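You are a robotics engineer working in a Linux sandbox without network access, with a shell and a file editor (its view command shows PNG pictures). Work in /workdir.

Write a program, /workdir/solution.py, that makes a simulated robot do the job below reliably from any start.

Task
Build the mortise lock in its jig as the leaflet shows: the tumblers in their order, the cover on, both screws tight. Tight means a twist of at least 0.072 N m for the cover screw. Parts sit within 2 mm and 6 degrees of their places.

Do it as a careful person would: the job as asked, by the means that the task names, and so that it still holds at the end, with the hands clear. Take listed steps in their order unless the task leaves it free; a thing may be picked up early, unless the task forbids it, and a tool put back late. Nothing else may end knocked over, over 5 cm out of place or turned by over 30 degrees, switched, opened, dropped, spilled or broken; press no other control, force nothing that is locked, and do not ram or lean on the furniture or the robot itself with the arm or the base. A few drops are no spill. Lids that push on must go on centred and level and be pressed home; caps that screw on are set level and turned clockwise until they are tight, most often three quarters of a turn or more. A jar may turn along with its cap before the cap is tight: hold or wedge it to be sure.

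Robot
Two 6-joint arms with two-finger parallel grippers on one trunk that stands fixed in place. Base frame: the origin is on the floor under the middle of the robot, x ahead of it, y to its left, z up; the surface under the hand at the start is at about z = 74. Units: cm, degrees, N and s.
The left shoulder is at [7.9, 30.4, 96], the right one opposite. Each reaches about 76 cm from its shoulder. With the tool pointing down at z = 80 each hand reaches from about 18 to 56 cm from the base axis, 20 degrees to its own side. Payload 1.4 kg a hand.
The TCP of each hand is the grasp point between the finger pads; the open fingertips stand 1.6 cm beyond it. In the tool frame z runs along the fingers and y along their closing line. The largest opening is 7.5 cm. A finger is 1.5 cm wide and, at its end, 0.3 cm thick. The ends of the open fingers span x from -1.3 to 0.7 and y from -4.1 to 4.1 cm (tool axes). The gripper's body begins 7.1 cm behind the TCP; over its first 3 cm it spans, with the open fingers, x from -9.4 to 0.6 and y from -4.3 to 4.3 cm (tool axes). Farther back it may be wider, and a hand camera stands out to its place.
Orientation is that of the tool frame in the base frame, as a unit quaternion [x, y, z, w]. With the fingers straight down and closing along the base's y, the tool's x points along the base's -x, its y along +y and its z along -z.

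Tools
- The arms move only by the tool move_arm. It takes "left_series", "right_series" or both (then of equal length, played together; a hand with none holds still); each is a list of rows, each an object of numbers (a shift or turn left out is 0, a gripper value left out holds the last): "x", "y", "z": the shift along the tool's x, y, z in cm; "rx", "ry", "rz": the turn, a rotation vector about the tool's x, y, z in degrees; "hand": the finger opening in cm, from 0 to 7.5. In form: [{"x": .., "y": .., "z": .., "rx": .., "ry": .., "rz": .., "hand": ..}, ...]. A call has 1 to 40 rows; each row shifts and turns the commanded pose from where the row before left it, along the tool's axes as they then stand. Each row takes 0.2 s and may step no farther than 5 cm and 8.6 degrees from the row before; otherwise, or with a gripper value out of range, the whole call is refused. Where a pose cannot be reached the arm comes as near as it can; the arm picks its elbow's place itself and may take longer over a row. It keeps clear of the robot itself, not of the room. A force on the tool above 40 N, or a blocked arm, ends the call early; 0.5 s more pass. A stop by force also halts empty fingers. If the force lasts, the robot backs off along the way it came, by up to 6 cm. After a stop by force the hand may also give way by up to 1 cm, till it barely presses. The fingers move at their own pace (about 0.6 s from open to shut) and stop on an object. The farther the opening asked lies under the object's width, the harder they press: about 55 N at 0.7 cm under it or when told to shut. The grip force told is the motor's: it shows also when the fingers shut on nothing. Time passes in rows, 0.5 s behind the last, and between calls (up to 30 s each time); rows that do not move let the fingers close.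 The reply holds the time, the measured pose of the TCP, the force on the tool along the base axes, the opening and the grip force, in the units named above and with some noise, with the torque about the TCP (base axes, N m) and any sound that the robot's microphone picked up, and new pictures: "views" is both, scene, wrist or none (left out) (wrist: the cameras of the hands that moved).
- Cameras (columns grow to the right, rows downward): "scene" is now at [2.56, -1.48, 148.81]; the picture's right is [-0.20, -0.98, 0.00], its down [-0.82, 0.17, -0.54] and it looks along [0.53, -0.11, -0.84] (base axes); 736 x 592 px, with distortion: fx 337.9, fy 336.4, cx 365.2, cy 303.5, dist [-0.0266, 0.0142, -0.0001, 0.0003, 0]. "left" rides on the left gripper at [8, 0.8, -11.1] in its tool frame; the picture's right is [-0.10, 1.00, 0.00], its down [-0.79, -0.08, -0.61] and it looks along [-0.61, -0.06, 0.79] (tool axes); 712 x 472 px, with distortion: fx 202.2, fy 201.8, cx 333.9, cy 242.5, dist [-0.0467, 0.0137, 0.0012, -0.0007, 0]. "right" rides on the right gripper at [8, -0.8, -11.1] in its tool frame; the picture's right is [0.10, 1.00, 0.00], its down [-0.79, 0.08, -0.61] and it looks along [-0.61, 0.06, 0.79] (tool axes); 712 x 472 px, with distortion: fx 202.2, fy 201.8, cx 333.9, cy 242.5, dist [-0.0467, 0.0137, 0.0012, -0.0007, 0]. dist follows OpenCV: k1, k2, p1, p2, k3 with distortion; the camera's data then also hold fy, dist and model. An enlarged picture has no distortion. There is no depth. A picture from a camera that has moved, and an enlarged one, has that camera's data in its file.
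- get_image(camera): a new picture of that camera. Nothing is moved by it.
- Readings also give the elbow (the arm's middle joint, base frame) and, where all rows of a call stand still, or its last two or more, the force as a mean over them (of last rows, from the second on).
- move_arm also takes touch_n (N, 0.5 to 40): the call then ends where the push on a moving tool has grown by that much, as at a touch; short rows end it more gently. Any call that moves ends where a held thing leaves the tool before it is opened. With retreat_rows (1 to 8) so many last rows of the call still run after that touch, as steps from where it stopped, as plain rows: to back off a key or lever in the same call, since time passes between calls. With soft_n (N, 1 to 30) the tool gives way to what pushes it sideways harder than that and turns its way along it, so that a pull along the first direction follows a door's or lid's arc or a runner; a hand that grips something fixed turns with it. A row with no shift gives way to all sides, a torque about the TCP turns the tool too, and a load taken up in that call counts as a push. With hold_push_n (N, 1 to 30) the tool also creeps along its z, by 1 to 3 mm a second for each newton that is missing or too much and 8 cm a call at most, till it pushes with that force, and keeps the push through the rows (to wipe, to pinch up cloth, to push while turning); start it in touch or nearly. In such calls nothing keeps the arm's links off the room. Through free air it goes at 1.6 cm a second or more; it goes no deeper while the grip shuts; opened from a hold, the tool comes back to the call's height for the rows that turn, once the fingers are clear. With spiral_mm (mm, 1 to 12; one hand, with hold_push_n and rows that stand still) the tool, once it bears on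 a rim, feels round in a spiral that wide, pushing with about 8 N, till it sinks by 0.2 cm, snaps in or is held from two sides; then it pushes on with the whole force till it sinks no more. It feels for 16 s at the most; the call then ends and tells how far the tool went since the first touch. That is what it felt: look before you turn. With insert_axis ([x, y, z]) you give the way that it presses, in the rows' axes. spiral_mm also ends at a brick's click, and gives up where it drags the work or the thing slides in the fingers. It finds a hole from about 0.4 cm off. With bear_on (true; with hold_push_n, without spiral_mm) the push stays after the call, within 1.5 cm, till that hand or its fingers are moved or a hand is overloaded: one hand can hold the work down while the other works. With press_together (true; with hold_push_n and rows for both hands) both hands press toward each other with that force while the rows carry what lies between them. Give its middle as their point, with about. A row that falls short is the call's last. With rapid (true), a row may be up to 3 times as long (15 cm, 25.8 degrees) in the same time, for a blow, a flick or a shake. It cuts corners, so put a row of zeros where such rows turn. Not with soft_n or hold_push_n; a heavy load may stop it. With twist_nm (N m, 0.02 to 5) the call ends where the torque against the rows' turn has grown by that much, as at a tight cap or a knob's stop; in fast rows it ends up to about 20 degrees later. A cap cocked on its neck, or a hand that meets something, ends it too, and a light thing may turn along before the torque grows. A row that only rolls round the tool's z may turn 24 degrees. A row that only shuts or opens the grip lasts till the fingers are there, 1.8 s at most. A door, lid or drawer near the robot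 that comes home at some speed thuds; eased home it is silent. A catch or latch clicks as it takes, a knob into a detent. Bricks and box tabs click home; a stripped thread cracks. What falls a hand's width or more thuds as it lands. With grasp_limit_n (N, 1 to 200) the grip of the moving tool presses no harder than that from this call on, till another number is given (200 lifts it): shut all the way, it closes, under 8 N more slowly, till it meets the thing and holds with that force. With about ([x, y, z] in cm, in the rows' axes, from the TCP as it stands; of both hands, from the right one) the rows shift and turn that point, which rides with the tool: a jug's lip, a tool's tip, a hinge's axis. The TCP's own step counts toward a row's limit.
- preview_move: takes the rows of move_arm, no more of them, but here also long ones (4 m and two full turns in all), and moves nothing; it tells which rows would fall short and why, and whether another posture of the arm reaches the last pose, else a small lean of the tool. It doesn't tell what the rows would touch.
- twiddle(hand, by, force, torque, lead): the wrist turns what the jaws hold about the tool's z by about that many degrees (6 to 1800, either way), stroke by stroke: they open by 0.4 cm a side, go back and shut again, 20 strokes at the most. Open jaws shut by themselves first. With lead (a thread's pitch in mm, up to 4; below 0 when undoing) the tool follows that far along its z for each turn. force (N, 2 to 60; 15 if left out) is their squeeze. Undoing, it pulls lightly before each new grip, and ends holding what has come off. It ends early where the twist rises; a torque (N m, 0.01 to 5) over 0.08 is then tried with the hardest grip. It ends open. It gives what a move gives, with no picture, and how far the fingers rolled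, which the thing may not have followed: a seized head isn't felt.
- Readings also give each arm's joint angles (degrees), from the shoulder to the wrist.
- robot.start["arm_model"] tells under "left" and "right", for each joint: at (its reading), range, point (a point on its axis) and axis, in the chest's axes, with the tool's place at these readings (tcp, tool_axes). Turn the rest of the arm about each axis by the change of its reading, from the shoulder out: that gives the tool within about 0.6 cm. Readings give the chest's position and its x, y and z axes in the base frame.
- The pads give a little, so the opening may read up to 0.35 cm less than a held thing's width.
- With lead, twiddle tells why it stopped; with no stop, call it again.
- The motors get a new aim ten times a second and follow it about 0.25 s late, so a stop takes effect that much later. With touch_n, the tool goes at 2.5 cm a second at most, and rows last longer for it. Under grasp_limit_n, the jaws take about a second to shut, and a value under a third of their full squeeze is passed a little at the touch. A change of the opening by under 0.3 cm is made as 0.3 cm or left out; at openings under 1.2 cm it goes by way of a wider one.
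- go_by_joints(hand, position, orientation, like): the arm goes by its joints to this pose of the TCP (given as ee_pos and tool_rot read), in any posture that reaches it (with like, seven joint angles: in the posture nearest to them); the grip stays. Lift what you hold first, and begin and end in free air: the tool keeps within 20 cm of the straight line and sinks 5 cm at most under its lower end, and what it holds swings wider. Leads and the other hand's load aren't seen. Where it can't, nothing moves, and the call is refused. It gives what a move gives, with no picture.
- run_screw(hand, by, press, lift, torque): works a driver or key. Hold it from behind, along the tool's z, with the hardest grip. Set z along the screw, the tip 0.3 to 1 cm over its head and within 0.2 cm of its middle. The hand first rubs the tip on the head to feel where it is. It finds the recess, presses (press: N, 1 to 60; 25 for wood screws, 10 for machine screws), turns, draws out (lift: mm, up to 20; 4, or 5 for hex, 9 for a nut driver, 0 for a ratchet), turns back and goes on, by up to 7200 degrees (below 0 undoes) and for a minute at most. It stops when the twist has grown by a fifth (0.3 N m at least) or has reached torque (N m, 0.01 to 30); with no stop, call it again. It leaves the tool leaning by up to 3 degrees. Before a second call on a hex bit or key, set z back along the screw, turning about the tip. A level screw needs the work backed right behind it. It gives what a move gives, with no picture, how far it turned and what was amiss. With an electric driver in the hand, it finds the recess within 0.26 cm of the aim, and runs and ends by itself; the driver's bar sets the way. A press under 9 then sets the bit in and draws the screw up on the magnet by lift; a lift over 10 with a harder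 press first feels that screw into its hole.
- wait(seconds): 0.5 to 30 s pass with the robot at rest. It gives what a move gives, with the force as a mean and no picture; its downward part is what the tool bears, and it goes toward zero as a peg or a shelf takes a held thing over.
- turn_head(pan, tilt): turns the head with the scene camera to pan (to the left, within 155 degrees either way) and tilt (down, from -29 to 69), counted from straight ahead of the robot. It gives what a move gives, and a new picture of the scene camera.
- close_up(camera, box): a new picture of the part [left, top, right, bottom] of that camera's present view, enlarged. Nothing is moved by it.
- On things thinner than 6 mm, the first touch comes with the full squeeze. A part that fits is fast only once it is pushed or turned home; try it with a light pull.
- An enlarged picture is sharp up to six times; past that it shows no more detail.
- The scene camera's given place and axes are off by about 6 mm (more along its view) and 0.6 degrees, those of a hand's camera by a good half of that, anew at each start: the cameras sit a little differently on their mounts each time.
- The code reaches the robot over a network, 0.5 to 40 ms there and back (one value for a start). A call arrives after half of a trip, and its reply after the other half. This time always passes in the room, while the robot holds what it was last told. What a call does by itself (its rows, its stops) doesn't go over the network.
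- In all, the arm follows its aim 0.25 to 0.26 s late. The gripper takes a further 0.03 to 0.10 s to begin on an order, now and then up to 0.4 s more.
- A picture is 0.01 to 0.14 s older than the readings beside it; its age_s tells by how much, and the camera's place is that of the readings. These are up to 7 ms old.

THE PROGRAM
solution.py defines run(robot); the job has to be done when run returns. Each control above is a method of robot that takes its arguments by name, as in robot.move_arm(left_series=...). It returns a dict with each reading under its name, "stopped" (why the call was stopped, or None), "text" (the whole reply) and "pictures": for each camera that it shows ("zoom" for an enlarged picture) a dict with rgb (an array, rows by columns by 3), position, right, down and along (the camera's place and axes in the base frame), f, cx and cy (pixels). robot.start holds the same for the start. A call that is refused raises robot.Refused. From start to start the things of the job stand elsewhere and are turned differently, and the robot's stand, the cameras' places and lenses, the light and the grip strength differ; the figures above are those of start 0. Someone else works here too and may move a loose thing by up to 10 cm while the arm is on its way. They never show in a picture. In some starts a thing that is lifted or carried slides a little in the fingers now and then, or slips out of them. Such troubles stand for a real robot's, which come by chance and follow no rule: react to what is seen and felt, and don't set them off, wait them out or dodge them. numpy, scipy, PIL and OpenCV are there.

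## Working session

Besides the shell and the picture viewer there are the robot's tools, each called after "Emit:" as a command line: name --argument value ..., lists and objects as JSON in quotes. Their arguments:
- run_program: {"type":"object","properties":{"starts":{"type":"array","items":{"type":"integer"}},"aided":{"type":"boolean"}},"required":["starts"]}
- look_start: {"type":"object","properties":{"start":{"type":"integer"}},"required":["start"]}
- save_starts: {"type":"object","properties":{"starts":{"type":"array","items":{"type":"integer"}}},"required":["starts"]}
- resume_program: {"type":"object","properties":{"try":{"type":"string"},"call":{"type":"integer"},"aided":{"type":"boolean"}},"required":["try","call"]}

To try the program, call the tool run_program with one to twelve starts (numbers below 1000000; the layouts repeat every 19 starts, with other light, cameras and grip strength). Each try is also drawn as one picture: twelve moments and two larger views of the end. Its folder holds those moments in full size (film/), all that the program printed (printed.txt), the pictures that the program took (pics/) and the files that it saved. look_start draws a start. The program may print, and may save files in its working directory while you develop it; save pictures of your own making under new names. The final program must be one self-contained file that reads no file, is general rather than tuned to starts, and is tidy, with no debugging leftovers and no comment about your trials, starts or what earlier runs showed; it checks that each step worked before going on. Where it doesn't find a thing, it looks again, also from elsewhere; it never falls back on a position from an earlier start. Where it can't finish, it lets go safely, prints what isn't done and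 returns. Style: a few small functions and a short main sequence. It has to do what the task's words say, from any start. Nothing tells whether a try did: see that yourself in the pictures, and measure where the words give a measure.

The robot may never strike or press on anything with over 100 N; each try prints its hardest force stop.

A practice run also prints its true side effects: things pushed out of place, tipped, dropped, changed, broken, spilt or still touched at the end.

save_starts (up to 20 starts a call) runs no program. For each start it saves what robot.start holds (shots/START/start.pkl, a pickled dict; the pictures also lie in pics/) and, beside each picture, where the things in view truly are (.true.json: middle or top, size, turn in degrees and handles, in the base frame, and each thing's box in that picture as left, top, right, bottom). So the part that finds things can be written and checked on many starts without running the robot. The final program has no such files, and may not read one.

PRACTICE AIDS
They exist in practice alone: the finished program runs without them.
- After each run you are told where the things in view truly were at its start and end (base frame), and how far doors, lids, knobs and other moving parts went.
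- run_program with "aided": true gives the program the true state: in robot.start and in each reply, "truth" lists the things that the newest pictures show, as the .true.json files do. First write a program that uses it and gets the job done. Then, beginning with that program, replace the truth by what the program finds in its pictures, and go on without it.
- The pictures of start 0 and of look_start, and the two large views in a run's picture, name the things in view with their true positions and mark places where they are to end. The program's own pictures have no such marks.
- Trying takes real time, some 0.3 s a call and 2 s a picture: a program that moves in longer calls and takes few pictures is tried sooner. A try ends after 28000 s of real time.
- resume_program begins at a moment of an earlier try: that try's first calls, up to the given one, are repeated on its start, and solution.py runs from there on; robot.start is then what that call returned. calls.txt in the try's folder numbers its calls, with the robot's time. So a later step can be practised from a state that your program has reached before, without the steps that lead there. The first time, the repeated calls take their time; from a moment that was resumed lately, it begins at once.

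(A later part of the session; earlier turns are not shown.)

View /tmp/a.png

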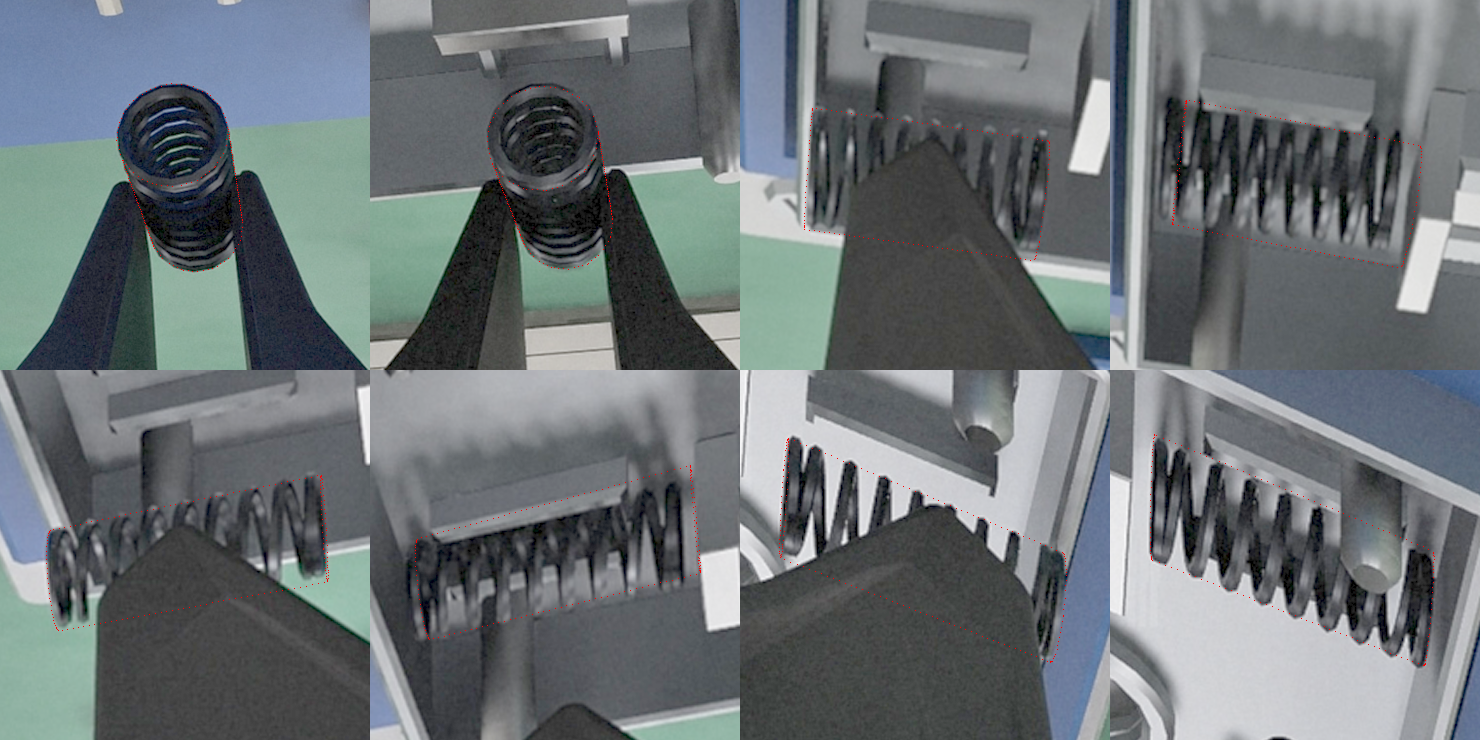

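```bash
cd /workdir/dev; wc -l v_*.py x_log*.py; cat m; cat v_geom.py
```

```text
  176 v_arm.py
   37 v_case.py
  170 v_cell.py
   74 v_chain.py
  117 v_drive.py
  374 v_geom.py
  298 v_hand.py
   84 v_job.py
   75 v_kit.py
   68 v_parts.py
  148 v_scene.py
   53 x_log.py
   48 x_log2.py
 1722 total
#!/bin/bash
cd /workdir/dev; python3 mk.py v_geom v_case v_parts v_chain v_arm v_scene v_kit v_cell v_hand v_drive v_job "$@"
from functools import cached_property
from itertools import product

import cv2
import numpy as np
from numpy.linalg import inv
from scipy.optimize import least_squares
from scipy.spatial import ConvexHull
from scipy.spatial.transform import Rotation


# ---------------------------------------------------------------- poses (4 x 4 matrices, cm and degrees)

def shift(x=0.0, y=0.0, z=0.0):
    T = np.eye(4)
    T[:3, 3] = x, y, z
    return T


def turn(x=0.0, y=0.0, z=0.0):
    T = np.eye(4)
    T[:3, :3] = cv2.Rodrigues(np.radians([x, y, z]).astype(float))[0]
    return T


def apply(T, points):
    return np.asarray(points, float) @ T[:3, :3].T + T[:3, 3]


def carry(T, balls):
    """Balls (x, y, z, radius) under each of a stack of poses."""
    points = balls[..., :3] @ T[..., :3, :3].swapaxes(-1, -2) + T[..., None, :3, 3]
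    return np.concatenate([points, np.broadcast_to(balls[..., 3:4], (*points.shape[:-1], 1))], -1)


def rotvec(T):
    return Rotation.from_matrix(T[..., :3, :3]).as_rotvec(degrees=True)


def as_pose(six):
    return shift(*six[:3]) @ turn(*six[3:])


def as_six(T):
    return np.concatenate([T[..., :3, 3], rotvec(T)], -1)


def yaw_of(T):
    return np.degrees(np.arctan2(T[1, 0] - T[0, 1], T[0, 0] + T[1, 1]))


def wrap(angle):
    return (angle + 180) % 360 - 180


def norm(v):
    return float(np.linalg.norm(v))


# ---------------------------------------------------------------- shapes made of convex pieces

def box(x0, x1, y0, y1, z0, z1):
    return np.array([(x, y, z) for x in (x0, x1) for y in (y0, y1) for z in (z0, z1)], float)


def lathe(x, y, *rings, sides=24):
    """Upright round body through rings given as (radius, z)."""
    a = np.arange(sides) * 2 * np.pi / sides
    return np.vstack([np.c_[x + r * np.cos(a), y + r * np.sin(a), np.full(sides, z)] for r, z in rings])


def disc(x, y, r, z0, z1, sides=24):
    return lathe(x, y, (r, z0), (r, z1), sides=sides)


def rod(*rings, sides=16):
    """Round body along x through rings given as (radius, x)."""
    return lathe(0, 0, *rings, sides=sides)[:, [2, 0, 1]]


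def plate(outline, z0, z1):
    return np.array([(x, y, z) for x, y in outline for z in (z0, z1)], float)


def hull(points):
    """Face planes of a convex piece, and its edges with the normals to either side."""
    h = ConvexHull(points)
    ends, normals = [], []
    for i, (corners, others) in enumerate(zip(h.simplices, h.neighbors)):
        for k, j in enumerate(others):
            if i < j and h.equations[i, :3] @ h.equations[j, :3] < 0.9999:
                ends.append(np.delete(corners, k))
                normals.append((h.equations[i, :3], h.equations[j, :3]))
    return np.unique(h.equations.round(6), axis=0), np.array(ends), np.array(normals)


def ray_span(planes, points, eye):
    """The stretch of each sight line, from the point (0) to the eye (1), that lies inside a convex piece."""
    height = points @ planes[:, :3].T + planes[:, 3]
    slope = planes[:, :3] @ eye + planes[:, 3] - height
    t = -height / np.where(np.abs(slope) < 1e-9, 1e-9, slope)
    return np.where(slope < 0, t, 0).max(1).clip(0), np.where(slope >= 0, t, 1).min(1).clip(None, 1)


class Shape:
    """A rigid thing. Each piece is a cloud of corner points, or a tuple of such a cloud and the holes in it.

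    colours names each piece's colour; the last name also goes for the remaining pieces.
    """

    def __init__(self, *pieces, colours='grey'):
        self.colours = (colours.split() + colours.split()[-1:] * len(pieces))[:len(pieces)]
        self.pieces, self.clouds = [], []
        corners, ends, normals, hollow = [], [], [], []
        for piece in pieces:
            clouds = piece if isinstance(piece, tuple) else (piece,)
            self.clouds.append(clouds)
            self.pieces.append([])
            for k, cloud in enumerate(clouds):
                planes, e, n = hull(cloud)
                self.pieces[-1].append(planes)
                ends.append(e + sum(map(len, corners)))
                normals.append(n)
                hollow += [k > 0] * len(e)
                corners.append(cloud)
        self.corners, self.ends, self.normals = np.vstack(corners), np.vstack(ends), np.vstack(normals)
        self.hollow = np.array(hollow)
        self.crease = (self.normals[:, 0] * self.normals[:, 1]).sum(1) < 0.85
        self.points = np.insert(self.corners, 3, 0, 1)  # the corners as balls without size
        self.middle = (self.corners.min(0) + self.corners.max(0)) / 2
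        self.radius = np.linalg.norm(self.corners - self.middle, axis=1).max()

    def hides(self, points, eye, slack=0.03):
        """Which points (in the shape's frame) the shape hides from the eye; the eye's own housing does not count."""
        hidden = np.zeros(len(points), bool)
        sight = eye - points
        reach = np.linalg.norm(sight, axis=1)
        sight /= reach[:, None]
        for (body, *holes), (cloud, *_) in zip(self.pieces, self.clouds):
            middle = cloud.mean(0)
            near = np.linalg.norm(np.cross(middle - points, sight), axis=1) < np.linalg.norm(cloud - middle, axis=1).max()
            i = np.flatnonzero(near & ~hidden)
            if len(i):
                a, b = ray_span(body, points[i], eye)
                inside = (b - a).clip(0) * (b < 1)
                for hole in holes:
                    c, d = ray_span(hole, points[i], eye)
                    inside -= (np.minimum(b, d) - np.maximum(a, c)).clip(0)
                hidden[i] = (inside * reach[i] > 0.001) & (b * reach[i] > slack)
        return hidden

    def gaps(self, points, reach):
        """At least how far points (in the shape's frame) are from the shape, up to reach; negative inside it."""
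        gap = np.full(len(points), float(reach))
        near = np.flatnonzero(np.linalg.norm(points - self.middle, axis=1) < self.radius + reach)
        for (planes, *_), (cloud, *_) in zip(self.pieces, self.clouds):
            i = near[((points[near] > cloud.min(0) - reach) & (points[near] < cloud.max(0) + reach)).all(1)]
            gap[i] = np.minimum(gap[i], (points[i] @ planes[:, :3].T + planes[:, 3]).max(1))
        return gap

    def samples(self, eye, spacing):
        """Places on the edges that face the eye: corner numbers and the fraction between them."""
        a, b = self.corners[self.ends[:, 0]], self.corners[self.ends[:, 1]]
        facing = np.einsum('ekj,ej->ek', self.normals, eye - a) > 0
        shown = np.where(self.hollow, self.crease, (facing[:, 0] != facing[:, 1]) | self.crease & facing[:, 0])
        total = np.r_[0, np.cumsum(np.linalg.norm(b - a, axis=1) * shown)]
        along = np.arange(spacing / 2, total[-1], spacing)
        e = np.searchsorted(total, along) - 1
        return self.ends[e], ((along - total[e]) / (total[e + 1] - total[e]))[:, None]

    def edges(self, eye, spacing):
        """Visible edge points and their directions."""
        ends, t = self.samples(eye, spacing)
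        a, b = self.corners[ends[:, 0]], self.corners[ends[:, 1]]
        points = a + t * (b - a)
        seen = ~self.hides(points, eye)
        return points[seen], ((b - a) / np.linalg.norm(b - a, axis=1)[:, None])[seen]


def clearance(items, balls, reach=3.0):
    """For each set of balls (x, y, z, radius), its least gap to the placed shapes, up to reach."""
    flat = balls.reshape(-1, 4)
    gap = np.full(len(flat), reach)
    for (shape, T), chosen in product(items, (flat[:, 3] == 0, flat[:, 3] > 0)):
        radii = flat[chosen, 3]
        gap[chosen] = np.minimum(gap[chosen], shape.gaps(apply(inv(T), flat[chosen, :3]), reach + radii.max(initial=0)) - radii)
    return gap.reshape(balls.shape[:-1]).min(-1)


# ---------------------------------------------------------------- pictures and edge fitting

# log(red / green) and log(blue / green) of the colours on the bench
HUES = dict(mat=(-0.49, -0.25), blue=(-0.4, 0.47), grey=(0, 0), green=(-1.0, -0.62), red=(0.9, -0.1), gold=(0.15, -0.6))


class View:
    """An undistorted picture with its camera's pose."""

    def __init__(self, picture, pose=None):
        self.rgb = np.ascontiguousarray(picture['rgb'])
        self.f, self.centre = picture['f'], np.array([picture['cx'], picture['cy']])
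        self.size = np.array(self.rgb.shape[1::-1])
        self.pose = camera_pose(picture) if pose is None else pose

    @cached_property
    def smooth(self):
        return cv2.GaussianBlur(np.sqrt(self.rgb.astype(np.float32) + 12) * 16, (0, 0), 0.9)

    @cached_property
    def colours(self):
        """A mask for each colour's name. Glare passes for gold too, and grey takes in all from black to white."""
        rgb = cv2.GaussianBlur(self.rgb, (0, 0), 0.8)
        log, light = np.log(rgb + np.float32(8)), rgb.max(2)
        u, v = log[..., 0] - log[..., 1], log[..., 2] - log[..., 1]
        nearest = np.argmin([(u - a) ** 2 + (v - b) ** 2 for a, b in HUES.values()], 0)
        masks = {name: nearest == k for k, name in enumerate(HUES)}
        grey = masks['grey'] | (light < 28) & (nearest < 2)
        return dict(masks, grey=grey, black=grey & (light < 85), dark=grey & (light < 150), steel=grey & (light > 70),
                    white=grey & (light > 130), gold=masks['gold'] | grey & (light > 200) & (v < -0.12), ground=nearest < 2)

    def pixels(self, points):
        v = apply(inv(self.pose), points)
        return v[..., :2] / np.maximum(v[..., 2:], 0.1) * self.f + self.centre

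    def sight(self, pixels):
        flat = (np.asarray(pixels, float) - self.centre) / self.f
        return np.concatenate([flat, np.ones_like(flat[..., :1])], -1) @ self.pose[:3, :3].T

    def on_level(self, pixels, z):
        ray = self.sight(pixels)
        return self.pose[:3, 3] + ray * (z - self.pose[2, 3]) / ray[..., 2:]

    def holds(self, pixels, margin=3):
        return ((pixels > margin) & (pixels < self.size - 1 - margin)).all(-1)

    def scale(self, point):
        """Pixels per cm at a point."""
        return self.f / max(apply(inv(self.pose), point)[2], 1.0)

    def steps(self, pixels, normals, reach):
        """Strength of the colour step at each whole offset along the normals."""
        offsets = np.arange(-reach - 1, reach + 2)
        line = pixels[:, None] + offsets[None, :, None] * normals[:, None]
        across = normals[:, None, ::-1] * [1, -1]
        profile = sum(cv2.remap(self.smooth, (line + k * across).astype(np.float32), None, cv2.INTER_LINEAR,
                                borderMode=cv2.BORDER_REPLICATE) for k in (-2, 0, 2)) / 3
        return np.linalg.norm(profile[:, 2:] - profile[:, :-2], axis=2) / 2


def camera_pose(picture):
    T = shift(*picture['position'])
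    T[:3, :3] = Rotation.from_matrix(np.c_[picture['right'], picture['down'], picture['along']]).as_matrix()
    return T


def image_normals(view, points, directions):
    pixels = view.pixels(points)
    tangent = view.pixels(points + 0.01 * directions) - pixels
    return pixels, tangent[:, ::-1] * [1, -1] / (np.linalg.norm(tangent, axis=1)[:, None] + 1e-9)


def edge_candidates(view, pixels, normals, reach, keep=5):
    """Offsets and strengths of the clearest picture edges across each model edge point."""
    step = view.steps(pixels, normals, reach)
    left, mid, right = step[:, :-2], step[:, 1:-1], step[:, 2:]
    offset = np.arange(1 - reach, reach) + (0.5 * (right - left) / np.maximum(2 * mid - left - right, 1e-6)).clip(-1, 1)
    strength = ((mid >= left) & (mid > right)) * mid ** 2 / (mid ** 2 + 25) * mid ** 0.25 / 2
    best = np.argsort(-strength, axis=1)[:, :keep]
    return np.take_along_axis(offset, best, 1), np.take_along_axis(strength, best, 1)


def visible_edges(view, items, blockers=(), spacing=5):
    """Edge points and directions (base frame) of placed shapes that the view shows past the blockers."""
    eye, points, directions = view.pose[:3, 3], [], []
    for shape, T in items:
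        P, D = shape.edges(apply(inv(T), eye), spacing / view.scale(apply(T, shape.middle)))
        P, D = apply(T, P), D @ T[:3, :3].T
        seen = view.holds(view.pixels(P))
        for other, U in [*items, *blockers]:
            if other is not shape or U is not T:
                seen[seen] = ~other.hides(apply(inv(U), P[seen]), apply(inv(U), eye))
        points.append(P[seen])
        directions.append(D[seen])
    return np.vstack(points), np.vstack(directions)


def moved(M, items):
    return [(shape, M @ T) for shape, T in items]


def edge_field(view, shrink):
    """Direction of the picture's edges, as doubled angles weighted by a saturating strength."""
    small = cv2.resize(view.smooth, None, fx=1 / shrink, fy=1 / shrink, interpolation=cv2.INTER_AREA)
    gx, gy = cv2.Sobel(small, -1, 1, 0) / 8, cv2.Sobel(small, -1, 0, 1) / 8
    xx, yy, xy = (gx * gx).sum(2), (gy * gy).sum(2), (gx * gy).sum(2)
    return cv2.GaussianBlur(np.dstack([xx - yy, 2 * xy]) / (xx + yy + 30)[..., None], (0, 0), 0.8)


def slide_match(field, shrink, pixels, normals, reach):
    """The best shift (pixels) of edge points over an edge field, and how well they then agree."""
    spots = np.round((pixels + 0.5) / shrink - 0.5).astype(int)
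    low, r = spots.min(0), int(reach / shrink) + 1
    width, height = spots.max(0) - low + 1
    stamp = np.zeros((height, width, 2), np.float32)
    np.add.at(stamp, (spots[:, 1] - low[1], spots[:, 0] - low[0]),
              np.c_[normals[:, 0] ** 2 - normals[:, 1] ** 2, 2 * normals[:, 0] * normals[:, 1]])
    area = cv2.warpAffine(field, np.array([[1.0, 0, r - low[0]], [0, 1, r - low[1]]]), (width + 2 * r, height + 2 * r),
                          flags=cv2.INTER_NEAREST)
    _, best, _, at = cv2.minMaxLoc(cv2.matchTemplate(area, stamp, cv2.TM_CCORR))
    return (np.array(at) - r) * shrink, best / len(pixels)


def search(view, items, reach, blockers=(), rolls=(0,), zooms=(1,)):
    """A rigid shift (base frame) that lays placed shapes onto the picture, within reach cm across the view."""
    P, D = visible_edges(view, items, blockers, 4)
    if len(P) < 12:
        return np.eye(4)
    middle, eye = P.mean(0), view.pose[:3, 3]
    scale, sight = view.scale(middle), (middle - eye) / norm(middle - eye)
    shrink = int(np.clip(round(scale / 22), 2, 4))
    field, best = edge_field(view, shrink), (-1, None)
    for roll in rolls:
        for zoom in zooms:
            M = shift(*(eye + (middle - eye) / zoom)) @ turn(*(sight * roll)) @ shift(*-middle)
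            offset, score = slide_match(field, shrink, *image_normals(view, apply(M, P), D @ M[:3, :3].T), reach * scale)
            best = max(best, (score, shift(*view.pose[:3, :2] @ offset / scale / zoom) @ M), key=lambda b: b[0])
    return best[1]


def fit(views, items, frame, slack, spread=4.0, blockers=(), expected=None):
    """Move placed shapes as one until their edges lie on the pictures' edges, starting about spread pixels off.

    slack is how far (three shifts, three turns, along the axes of frame) they may be from where they are
    expected. Returns the move (base frame) and how well their edges are found (0 to 1).
    """
    M, stiffness = np.eye(4), np.diag(1 / np.square(slack))
    expected = frame if expected is None else expected
    for wide, narrow in (spread, spread / 2), (spread / 2, 1.2), (1.5, 1.0):
        F, J, offset, strength = M @ frame, [], [], []
        for view in views:
            P, D = visible_edges(view, moved(M, items), blockers)
            if len(P):
                pixels, normals = image_normals(view, P, D)
                G = np.stack([((view.pixels(P + axis * 1e-3) - pixels) * normals).sum(1) * 1e3 for axis in F[:3, :3].T], 1)
                J.append(np.c_[G, np.radians(np.cross(apply(inv(F), P), G))])
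                o, s = edge_candidates(view, pixels, normals, int(2.5 * wide + 3))
                offset.append(o)
                strength.append(s)
        if sum(map(len, J)) < 12:
            return M, 0.0
        J, offset, strength, x = np.vstack(J), np.vstack(offset), np.vstack(strength), np.zeros(6)
        pull = stiffness @ as_six(inv(expected) @ F)
        for sigma in np.geomspace(wide, narrow, 14):
            like = strength * np.exp(-0.5 * ((offset - (J @ x)[:, None]) / sigma) ** 2)
            total = like.sum(1)
            w = total / (total + 0.35) / (1 + sigma) ** 2
            A = J.T @ (J * w[:, None]) + stiffness
            x = np.linalg.solve(A, J.T @ (w * (like * offset).sum(1) / (total + 1e-9)) - pull)
        M = F @ as_pose(x) @ inv(frame)
    return M, float(np.mean(total / (total + 0.1)))


def locate(views, items, frame, slack, blockers, reach, turns=(np.eye(4),), spread=5, **scope):
    """Like fit, but tried also from the best matches within reach cm, for each of some turns about the frame's origin."""
    turns = [shift(*frame[:3, 3]) @ rotation @ shift(*-frame[:3, 3]) for rotation in turns]
    starts = [search(views[0], moved(M, items), reach, blockers, **scope) @ M for M in turns]
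    if norm((starts[0] @ frame - frame)[:3, 3]) * views[0].scale(frame[:3, 3]) > spread:
        starts.insert(0, np.eye(4))
    if len(views) > 1:
        sight = (frame - views[0].pose)[:3, 3]
        starts += [shift(*sight * depth / norm(sight)) @ starts[-1] for depth in (-reach, reach)]
    fits = [fit(views, moved(M, items), M @ frame, slack, spread, blockers, frame) for M in starts]
    k = np.argmax([quality + 0.02 * (k == 0) for k, (_, quality) in enumerate(fits)])
    return fits[k][0] @ starts[k], fits[k][1]
```

```bash
cd /workdir/dev; cat v_case.py v_parts.py v_chain.py
```

```text
# ---------------------------------------------------------------- the lock
# The lock's frame lies in the middle of the case's floor: x to the back wall, y to the latch end, z up.

def rounded(x0, x1, y0, y1, r):
    middles = (x1 - r, y1 - r), (x0 + r, y1 - r), (x0 + r, y0 + r), (x1 - r, y0 + r)
    return [(x + r * np.cos(a), y + r * np.sin(a))
            for k, (x, y) in enumerate(middles) for a in np.linspace(k, k + 1, 4) * np.pi / 2]


def pocket(x, y, a, b, wall):
    return box(x - a - wall, x + a + wall, y - b - wall, y + b + wall, 0, 0.4), box(x - a, x + a, y - b, y + b, 0, 0.4)


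def pin(x, y, r, height):
    return lathe(x, y, (r, 0), (r, height - 0.7 * r), (0.62 * r, height), sides=16)


SCREW_HOLES = (-3.8, 7.9), (3.8, -7.9)
CASE = Shape(
    box(-5.2, 4.9, -8.8, 8.8, -0.25, 0), box(4.65, 4.9, -8.8, 8.8, 0, 1.6),
    box(-4.9, 4.9, 8.55, 8.8, 0, 1.6), box(-4.9, 4.9, -8.8, -8.55, 0, 1.6),
    *[box(-4.9, -4.65, a, b, 0, 1.6) for a, b in ((-8.8, -6.35), (-2.85, 4.55), (7.05, 8.8))],
    *[box(-5.2, -4.9, a, b, -0.25, 1.83) for a, b in ((-11.8, -6.35), (-2.85, 4.55), (7.05, 11.8))],
    pocket(-2.7, 2.2, 1.45, 0.95, 0.2), pocket(-1.2, -7.4, 1.05, 0.55, 0.17),
    (disc(1, 1.6, 1.2, 0, 0.25), disc(1, 1.6, 0.86, 0, 0.25)),
    *[box(0.2, 1.15, y - 0.3, y + 0.3, 0, 0.7) for y in (5.1, 6.5)],
    *[box(2.2, 4.2, y - 0.15, y + 0.15, 0, 0.35) for y in (5.0, 6.6)],
    *[(disc(x, y, 0.55, 0, 1.62), disc(x, y, 0.23, 0.5, 1.62)) for x, y in SCREW_HOLES],
    pin(3.7, 7.8, 0.3, 2.25), pin(2.2, -4.6, 0.3, 2.25), pin(3.4, -1.2, 0.3, 1.6), pin(-2.4, -1, 0.3, 1.6),
    *[pin(x, y, 0.145, 0.75) for x, y in ((-2.95, -2.2), (-1.85, -2.2), (2.85, 0.8), (3.95, 0.8))])
JIG = Shape(
    plate(rounded(-6.2, 6.2, -13.2, 13.2, 0.5), -1.05, -0.27),
    *[disc(x, y, 0.38, -0.27, -0.07, 8) for x in (-2.5, 5) for y in (-11.8, 11.8)], box(4.97, 5.77, -9.67, 9.67, -0.27, 0.5),
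    *[box(-4, 5.77, s * 8.88, s * 9.67, -0.27, 0.5) for s in (-1, 1)],
    *[box(-6.02, -5.27, s * 8, s * 11.6, -0.27, 0.53) for s in (-1, 1)], colours='grey ' * 5 + 'blue')

TABLE, BOARD, FLOOR = 74.0, 74.5, 75.05  # heights of the mat, the blue boards and the case's floor


def sticker(x0, x1, y0, y1, z):
    return box(x0, x1, y0, y1, z, z + 0.002)


def tumbler(neck, colour):
    outline = [(x, s * y) for x, y in ((-4.4, 0.6), (-4, 1.1), (-2, 1.1), (0, 0.8), (0.4, 0.69), (0.69, 0.4), (0.8, 0))
               for s in (-1, 1)]
    z = 0.278, 0.28
    return Shape((plate(outline, *z), disc(0, 0, 0.335, *z, 16), box(-3.73, -2.98, -0.365, 0.365, *z),
                  box(-2.98, -2.5, neck - 0.15, neck + 0.15, *z), box(-2.5, -1.8, -0.6, 0.6, *z)), colours=colour)


SWITCH = Shape(box(-1, 1, -0.5, 0.5, 0, 1.3), box(-0.8, -0.4, -0.2, 0.2, 1.3, 1.43), colours='green red')
MOTOR = Shape(plate(rounded(-0.2, 1.4, -0.9, 0.9, 0.15), 0, 1.3), plate(rounded(-1.4, -0.2, -0.89, 0.89, 0.22), 0, 1.16),
              disc(0.8, 0, 0.3, 1.3, 1.42, 12), sticker(-1.15, -0.45, -0.6, 0.6, 1.16), colours='steel black gold white')
LATCH = Shape(np.array([(x, y, z) for y in (-1.2, 1.2) for x, z in ((0, 0), (0, 1.45), (-2.18, 1.45), (-3.3, 0.2), (-3.3, 0))]),
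              box(0, 4.41, -0.345, 0.345, 0, 0.64), box(4.41, 4.8, -1, 1, 0, 1.35), colours='gold grey')
SPRING = Shape(rod((0.6, -1.4), (0.6, 1.4)) + [0, 0, 0.6], colours='dark')
FOLLOWER = Shape(disc(0, 0, 1.135, 0.6, 1.85), disc(0, 0, 0.8, 0, 0.6),
                 (lathe(0, 0, (0.8, 1.85), (0.8, 2.11), (0.715, 2.2)), box(-0.5, 0.5, -0.5, 0.5, 2.19, 2.2)),
                 plate([(-0.48, 1), (0.48, 1), (0.215, 3.58), (-0.215, 3.58)], 1.13, 1.65), colours='gold')
CAM = Shape((disc(0, 0, 0.8, 0, 1.43), disc(0, 0, 0.335, 0, 1.43, 12)), box(-0.33, 0.33, -1.8, -0.7, 0, 0.61), colours='red')
ROCKER = Shape((disc(0, 0, 0.745, 0, 1.43), disc(0, 0, 0.335, 0, 1.43, 12)),
               plate([(-0.33, 0.65), (0.33, 0.65), (0.3, 2.71), (0, 3), (-0.3, 2.71)], 0, 0.5), colours='dark')
DEADBOLT = Shape(box(-3.4, 0, -1.7, 1.7, 0, 1.47), box(1.61, 2.11, -0.25, 0.25, 0.27, 1.45),
                 (box(0, 6.4, -1.5, 1.5, 0.268, 0.27), box(4.86, 5.88, -0.33, 0.33, 0.268, 0.27)))
COVER = Shape((plate(rounded(-4.88, 4.9, -8.8, 8.8, 0.33), 0.198, 0.2),
               *[disc(x, y, r, 0.198, 0.2, 12) for (x, y), r in zip([*SCREW_HOLES, (3.7, 7.8), (2.2, -4.6)], (0.3, 0.3, 0.34, 0.34))]),
              (disc(1, 1.6, 1.34, 0.2, 1.39), disc(1, 1.6, 0.835, 0.2, 1.39)), sticker(-3.42, -1.01, -6.02, -1, 0.2),
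              colours='grey grey white')
# A screw that lies on the bench looks thinner than it is, for its flanks mirror the ground.
SCREW, SCREW_GLINT = (Shape(lathe(0, 0, (shank - 0.06, 0), (shank, 0.1), (shank, 1.4), sides=12), disc(0, 0, head, 1.4, 1.76, 12))
                      for shank, head in ((0.235, 0.44), (0.2, 0.37)))
RACK_BLOCK = Shape(box(-3.5, 3.5, -13.7, 5.3, -7, 0), colours='gold')
LOCK = Shape(*JIG.clouds[:1], *CASE.clouds, *JIG.clouds[1:], colours=' '.join(JIG.colours[:1] + CASE.colours + JIG.colours[1:]))
STAND, TABLETOP = Shape(box(-20, 16, -41.5, 41.5, 86.5, 90.5)), Shape(box(0, 120, -120, 120, -70, 0))
OUT_OF_REACH = Shape(box(73, 120, -120, 120, 0, 0.1))

# The driver's frame lies in its top, the rack's in the mouth of the driver's hole.
TIP = shift(z=-22.25)
BIT = Shape(disc(0, 0, 0.335, -19.85, -13.4, 12), lathe(0, 0, (0.295, -19.85), (0.295, -21.55), (0.07, -22.25), sides=12))
DRIVER = Shape(np.vstack([plate(rounded(-2.1, 2.1, -2.1, 2.1, 0.6), -10.3, -0.45), plate(rounded(-1.7, 1.7, -1.7, 1.7, 0.25), -10.75, 0)]),
               lathe(0, 0, (1.43, -10.75), (1.43, -12.6), (0.65, -13.4)), *BIT.clouds,
               box(-3.05, 2.05, -0.38, 0.38, -12.18, -11.34), *[box(-1.3, 1.3, y, y + 0.002, -9.38, -2.97) for y in (-2.102, 2.1)],
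               colours='red black grey grey red black')
RACK = Shape((box(-3.5, 3.5, -13.7, 5.3, -7, 0), disc(0, 0, 0.52, -6, 0, 12)),
             lathe(0, -8.2, (1, 2.3), (1.6, 10), (1.16, 12.5), sides=12), colours='gold')
LEAFLET, LEAFLET_FOOT = (Shape(apply(turn(y=31), box(0, 0.3, -21, 21, 0, height)) + [0, 0, 0.2]) for height in (30, 5))

# The gripper, in the tool frame. A finger is given by cuts (z, x0, x1, y0, y1); its y counts from its pad.
FINGER_CUTS = np.array([(-5, -9.4, 0.45, 0.3, 2.4), (-3, -6, 0.44, 0.11, 1.54), (-1.14, -3.3, 0.44, 0.05, 0.76), (1.6, -0.72, 0.4, 0.01, 0.28)])
FINGERS = [Shape(*[np.vstack([box(*cut[1:], cut[0], cut[0])[::2] for cut in FINGER_CUTS[k:k + 2]]) * [1, s, 1] for k in range(3)])
           for s in (1, -1)]
PALM = Shape(box(-9.6, 0.5, -4.5, 4.5, -8.2, -5), disc(-4.4, 0, 3.2, -27, -8.2, 8))
CAMERA = Shape(np.vstack([box(7, 9.8, -2, 2, -13.1, -10.3), box(-2, -1, -1, 1, -13, -11)]))
PINCH = shift(-0.15, 0, 1.3)

# For keeping clear of things the gripper is a set of balls (x, y, z, radius, share of the opening).
BALLS = np.array([
    *[(x, s * y, z, 0, s / 2) for z in (1.6, 1.3, 1, 0.7, 0.3, -0.3, -1.14, -2, -3, -4, -5)
      for x0, x1, *ys in [[np.interp(z, FINGER_CUTS[:, 0], column) for column in FINGER_CUTS.T[1:]]]
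      for x, y, s in product(np.linspace(x0, x1, 5), ys, (1, -1))],
    *[(x, y, -6.6, 1.9, 0) for x, y in product((-8.3, -5.8, -3.3, -0.8), (-3.3, 0, 3.3))],
    *[(-4.4, 0, z, 3.6, 0) for z in (-10, -14, -18, -22, -25)], (4, 0, -12, 1.2, 0), (8.4, -0.8, -11.7, 1.7, 0), (8.4, 0.8, -11.7, 1.7, 0)])


# ---------------------------------------------------------------- kinematics

DOWN = turn(y=180)


def tool_pose(point, yaw, tilt):
    """The tool with a level closing line, its camera behind it as it heads along yaw, its tip tilted forward."""
    return shift(*point) @ turn(z=yaw) @ turn(y=-tilt) @ DOWN


class Chain:
    """An arm's six joints. Every method takes stacks of joint angles or poses as well."""

    def __init__(self, model, chest):
        limits, points, axes = (np.delete(np.array(model[key], float), 2, 0) for key in ('range', 'point', 'axis'))
        self.sense = np.where([1, 0, 0, 0, 1, 1], np.sign(axes[0, 2]), 1)
        self.at = self.angles(model['at'])
        self.low, self.high = np.r_[-110, limits[1:, 0] + [5, 28, 5, 5, 5]], np.r_[110, limits[1:, 1] - 5]
        self.points, self.axes = points + chest, axes * (self.sense / np.linalg.norm(axes, axis=1))[:, None]
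        self.tool = shift(*(np.array(model['tcp']) + chest))
        self.tool[:3, :3] = Rotation.from_matrix(np.array(model['tool_axes']).T).as_matrix()
        self.twists = np.zeros((6, 4, 4))
        self.twists[:, :3, :3] = np.cross(np.eye(3), self.axes[:, None])
        self.twists[:, :3, 3] = np.cross(self.points, self.axes)

    def angles(self, reading):
        """Joint readings, counted the same way round on both arms."""
        middle = np.array([0, 0, 0, 0, 90, 0])
        return middle + self.sense * (np.delete(reading, 2) - middle)

    def links(self, q):
        a = np.radians(q - self.at)[..., None, None]
        M = np.eye(4) + np.sin(a) * self.twists + (1 - np.cos(a)) * (self.twists @ self.twists)
        for i in range(1, 6):
            M[..., i, :, :] = M[..., i - 1, :, :] @ M[..., i, :, :]
        return M

    def pose(self, q):
        return self.links(q)[..., 5, :, :] @ self.tool

    def joints(self, q):
        """The tool's pose, and each joint's axis and a point on it."""
        M = self.links(q)
        axes, points = ((M[..., :3, :3] @ v[..., None])[..., 0] for v in (self.axes, self.points))
        return M[..., 5, :, :] @ self.tool, axes, points + M[..., :3, 3]

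    def torques(self, q):
        """Roughly what the arm's own weight puts on each joint, in N m."""
        T, axes, p = self.joints(q)
        hand = (T @ [-3.5, 0, -11, 1])[..., None, :3]
        middles = np.concatenate([p[..., :1, :], (p[..., 1:4, :] + p[..., 2:5, :]) / 2, p[..., 5:, :], hand], -2)
        masses = np.triu(np.tile([0, 1.4, 1.0, 0.45, 0.4, 0.75], (6, 1)))
        levers = masses @ middles - masses.sum(1)[:, None] * p
        return (axes * np.cross(levers, [0, 0, -0.0981])).sum(-1)

    def solve(self, T, q=None, spare=0):
        """Joint angles (near q, if given) that give the pose, using up spare degrees of their margins; else NaN."""
        if q is None:
            away = (T @ [-4.4, 0, -16.6, 1])[..., :2] - self.points[0, :2]
            heading = np.degrees(np.arctan2(away[..., 1], away[..., 0]))
            roll = wrap(heading - np.degrees(np.arctan2(-T[..., 0, 1], T[..., 1, 1])))
            q = np.stack(np.broadcast_arrays(heading, 35.0, 95.0, 40.0, 90.0, roll), -1)
        weight = np.array([1, 1, 1, 0.35, 0.35, 0.35])
        for _ in range(24):
            U, axes, points = self.joints(q)
            miss = np.concatenate([(T - U)[..., :3, 3], rotvec(T @ inv(U))], -1) * weight
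            if np.abs(miss).max() < 0.001:
                break
            J = np.concatenate([np.radians(np.cross(axes, U[..., None, :3, 3] - points)), axes], -1) * weight
            step = np.linalg.solve(J @ J.swapaxes(-1, -2) + 1e-4 * np.eye(6), J @ miss[..., None])[..., 0]
            q = np.clip(q + step / np.maximum(1, np.abs(step).max(-1, keepdims=True) / 25), self.low - spare, self.high + spare)
        return np.where(np.abs(miss).max(-1, keepdims=True) < 0.01, q, np.nan)
```

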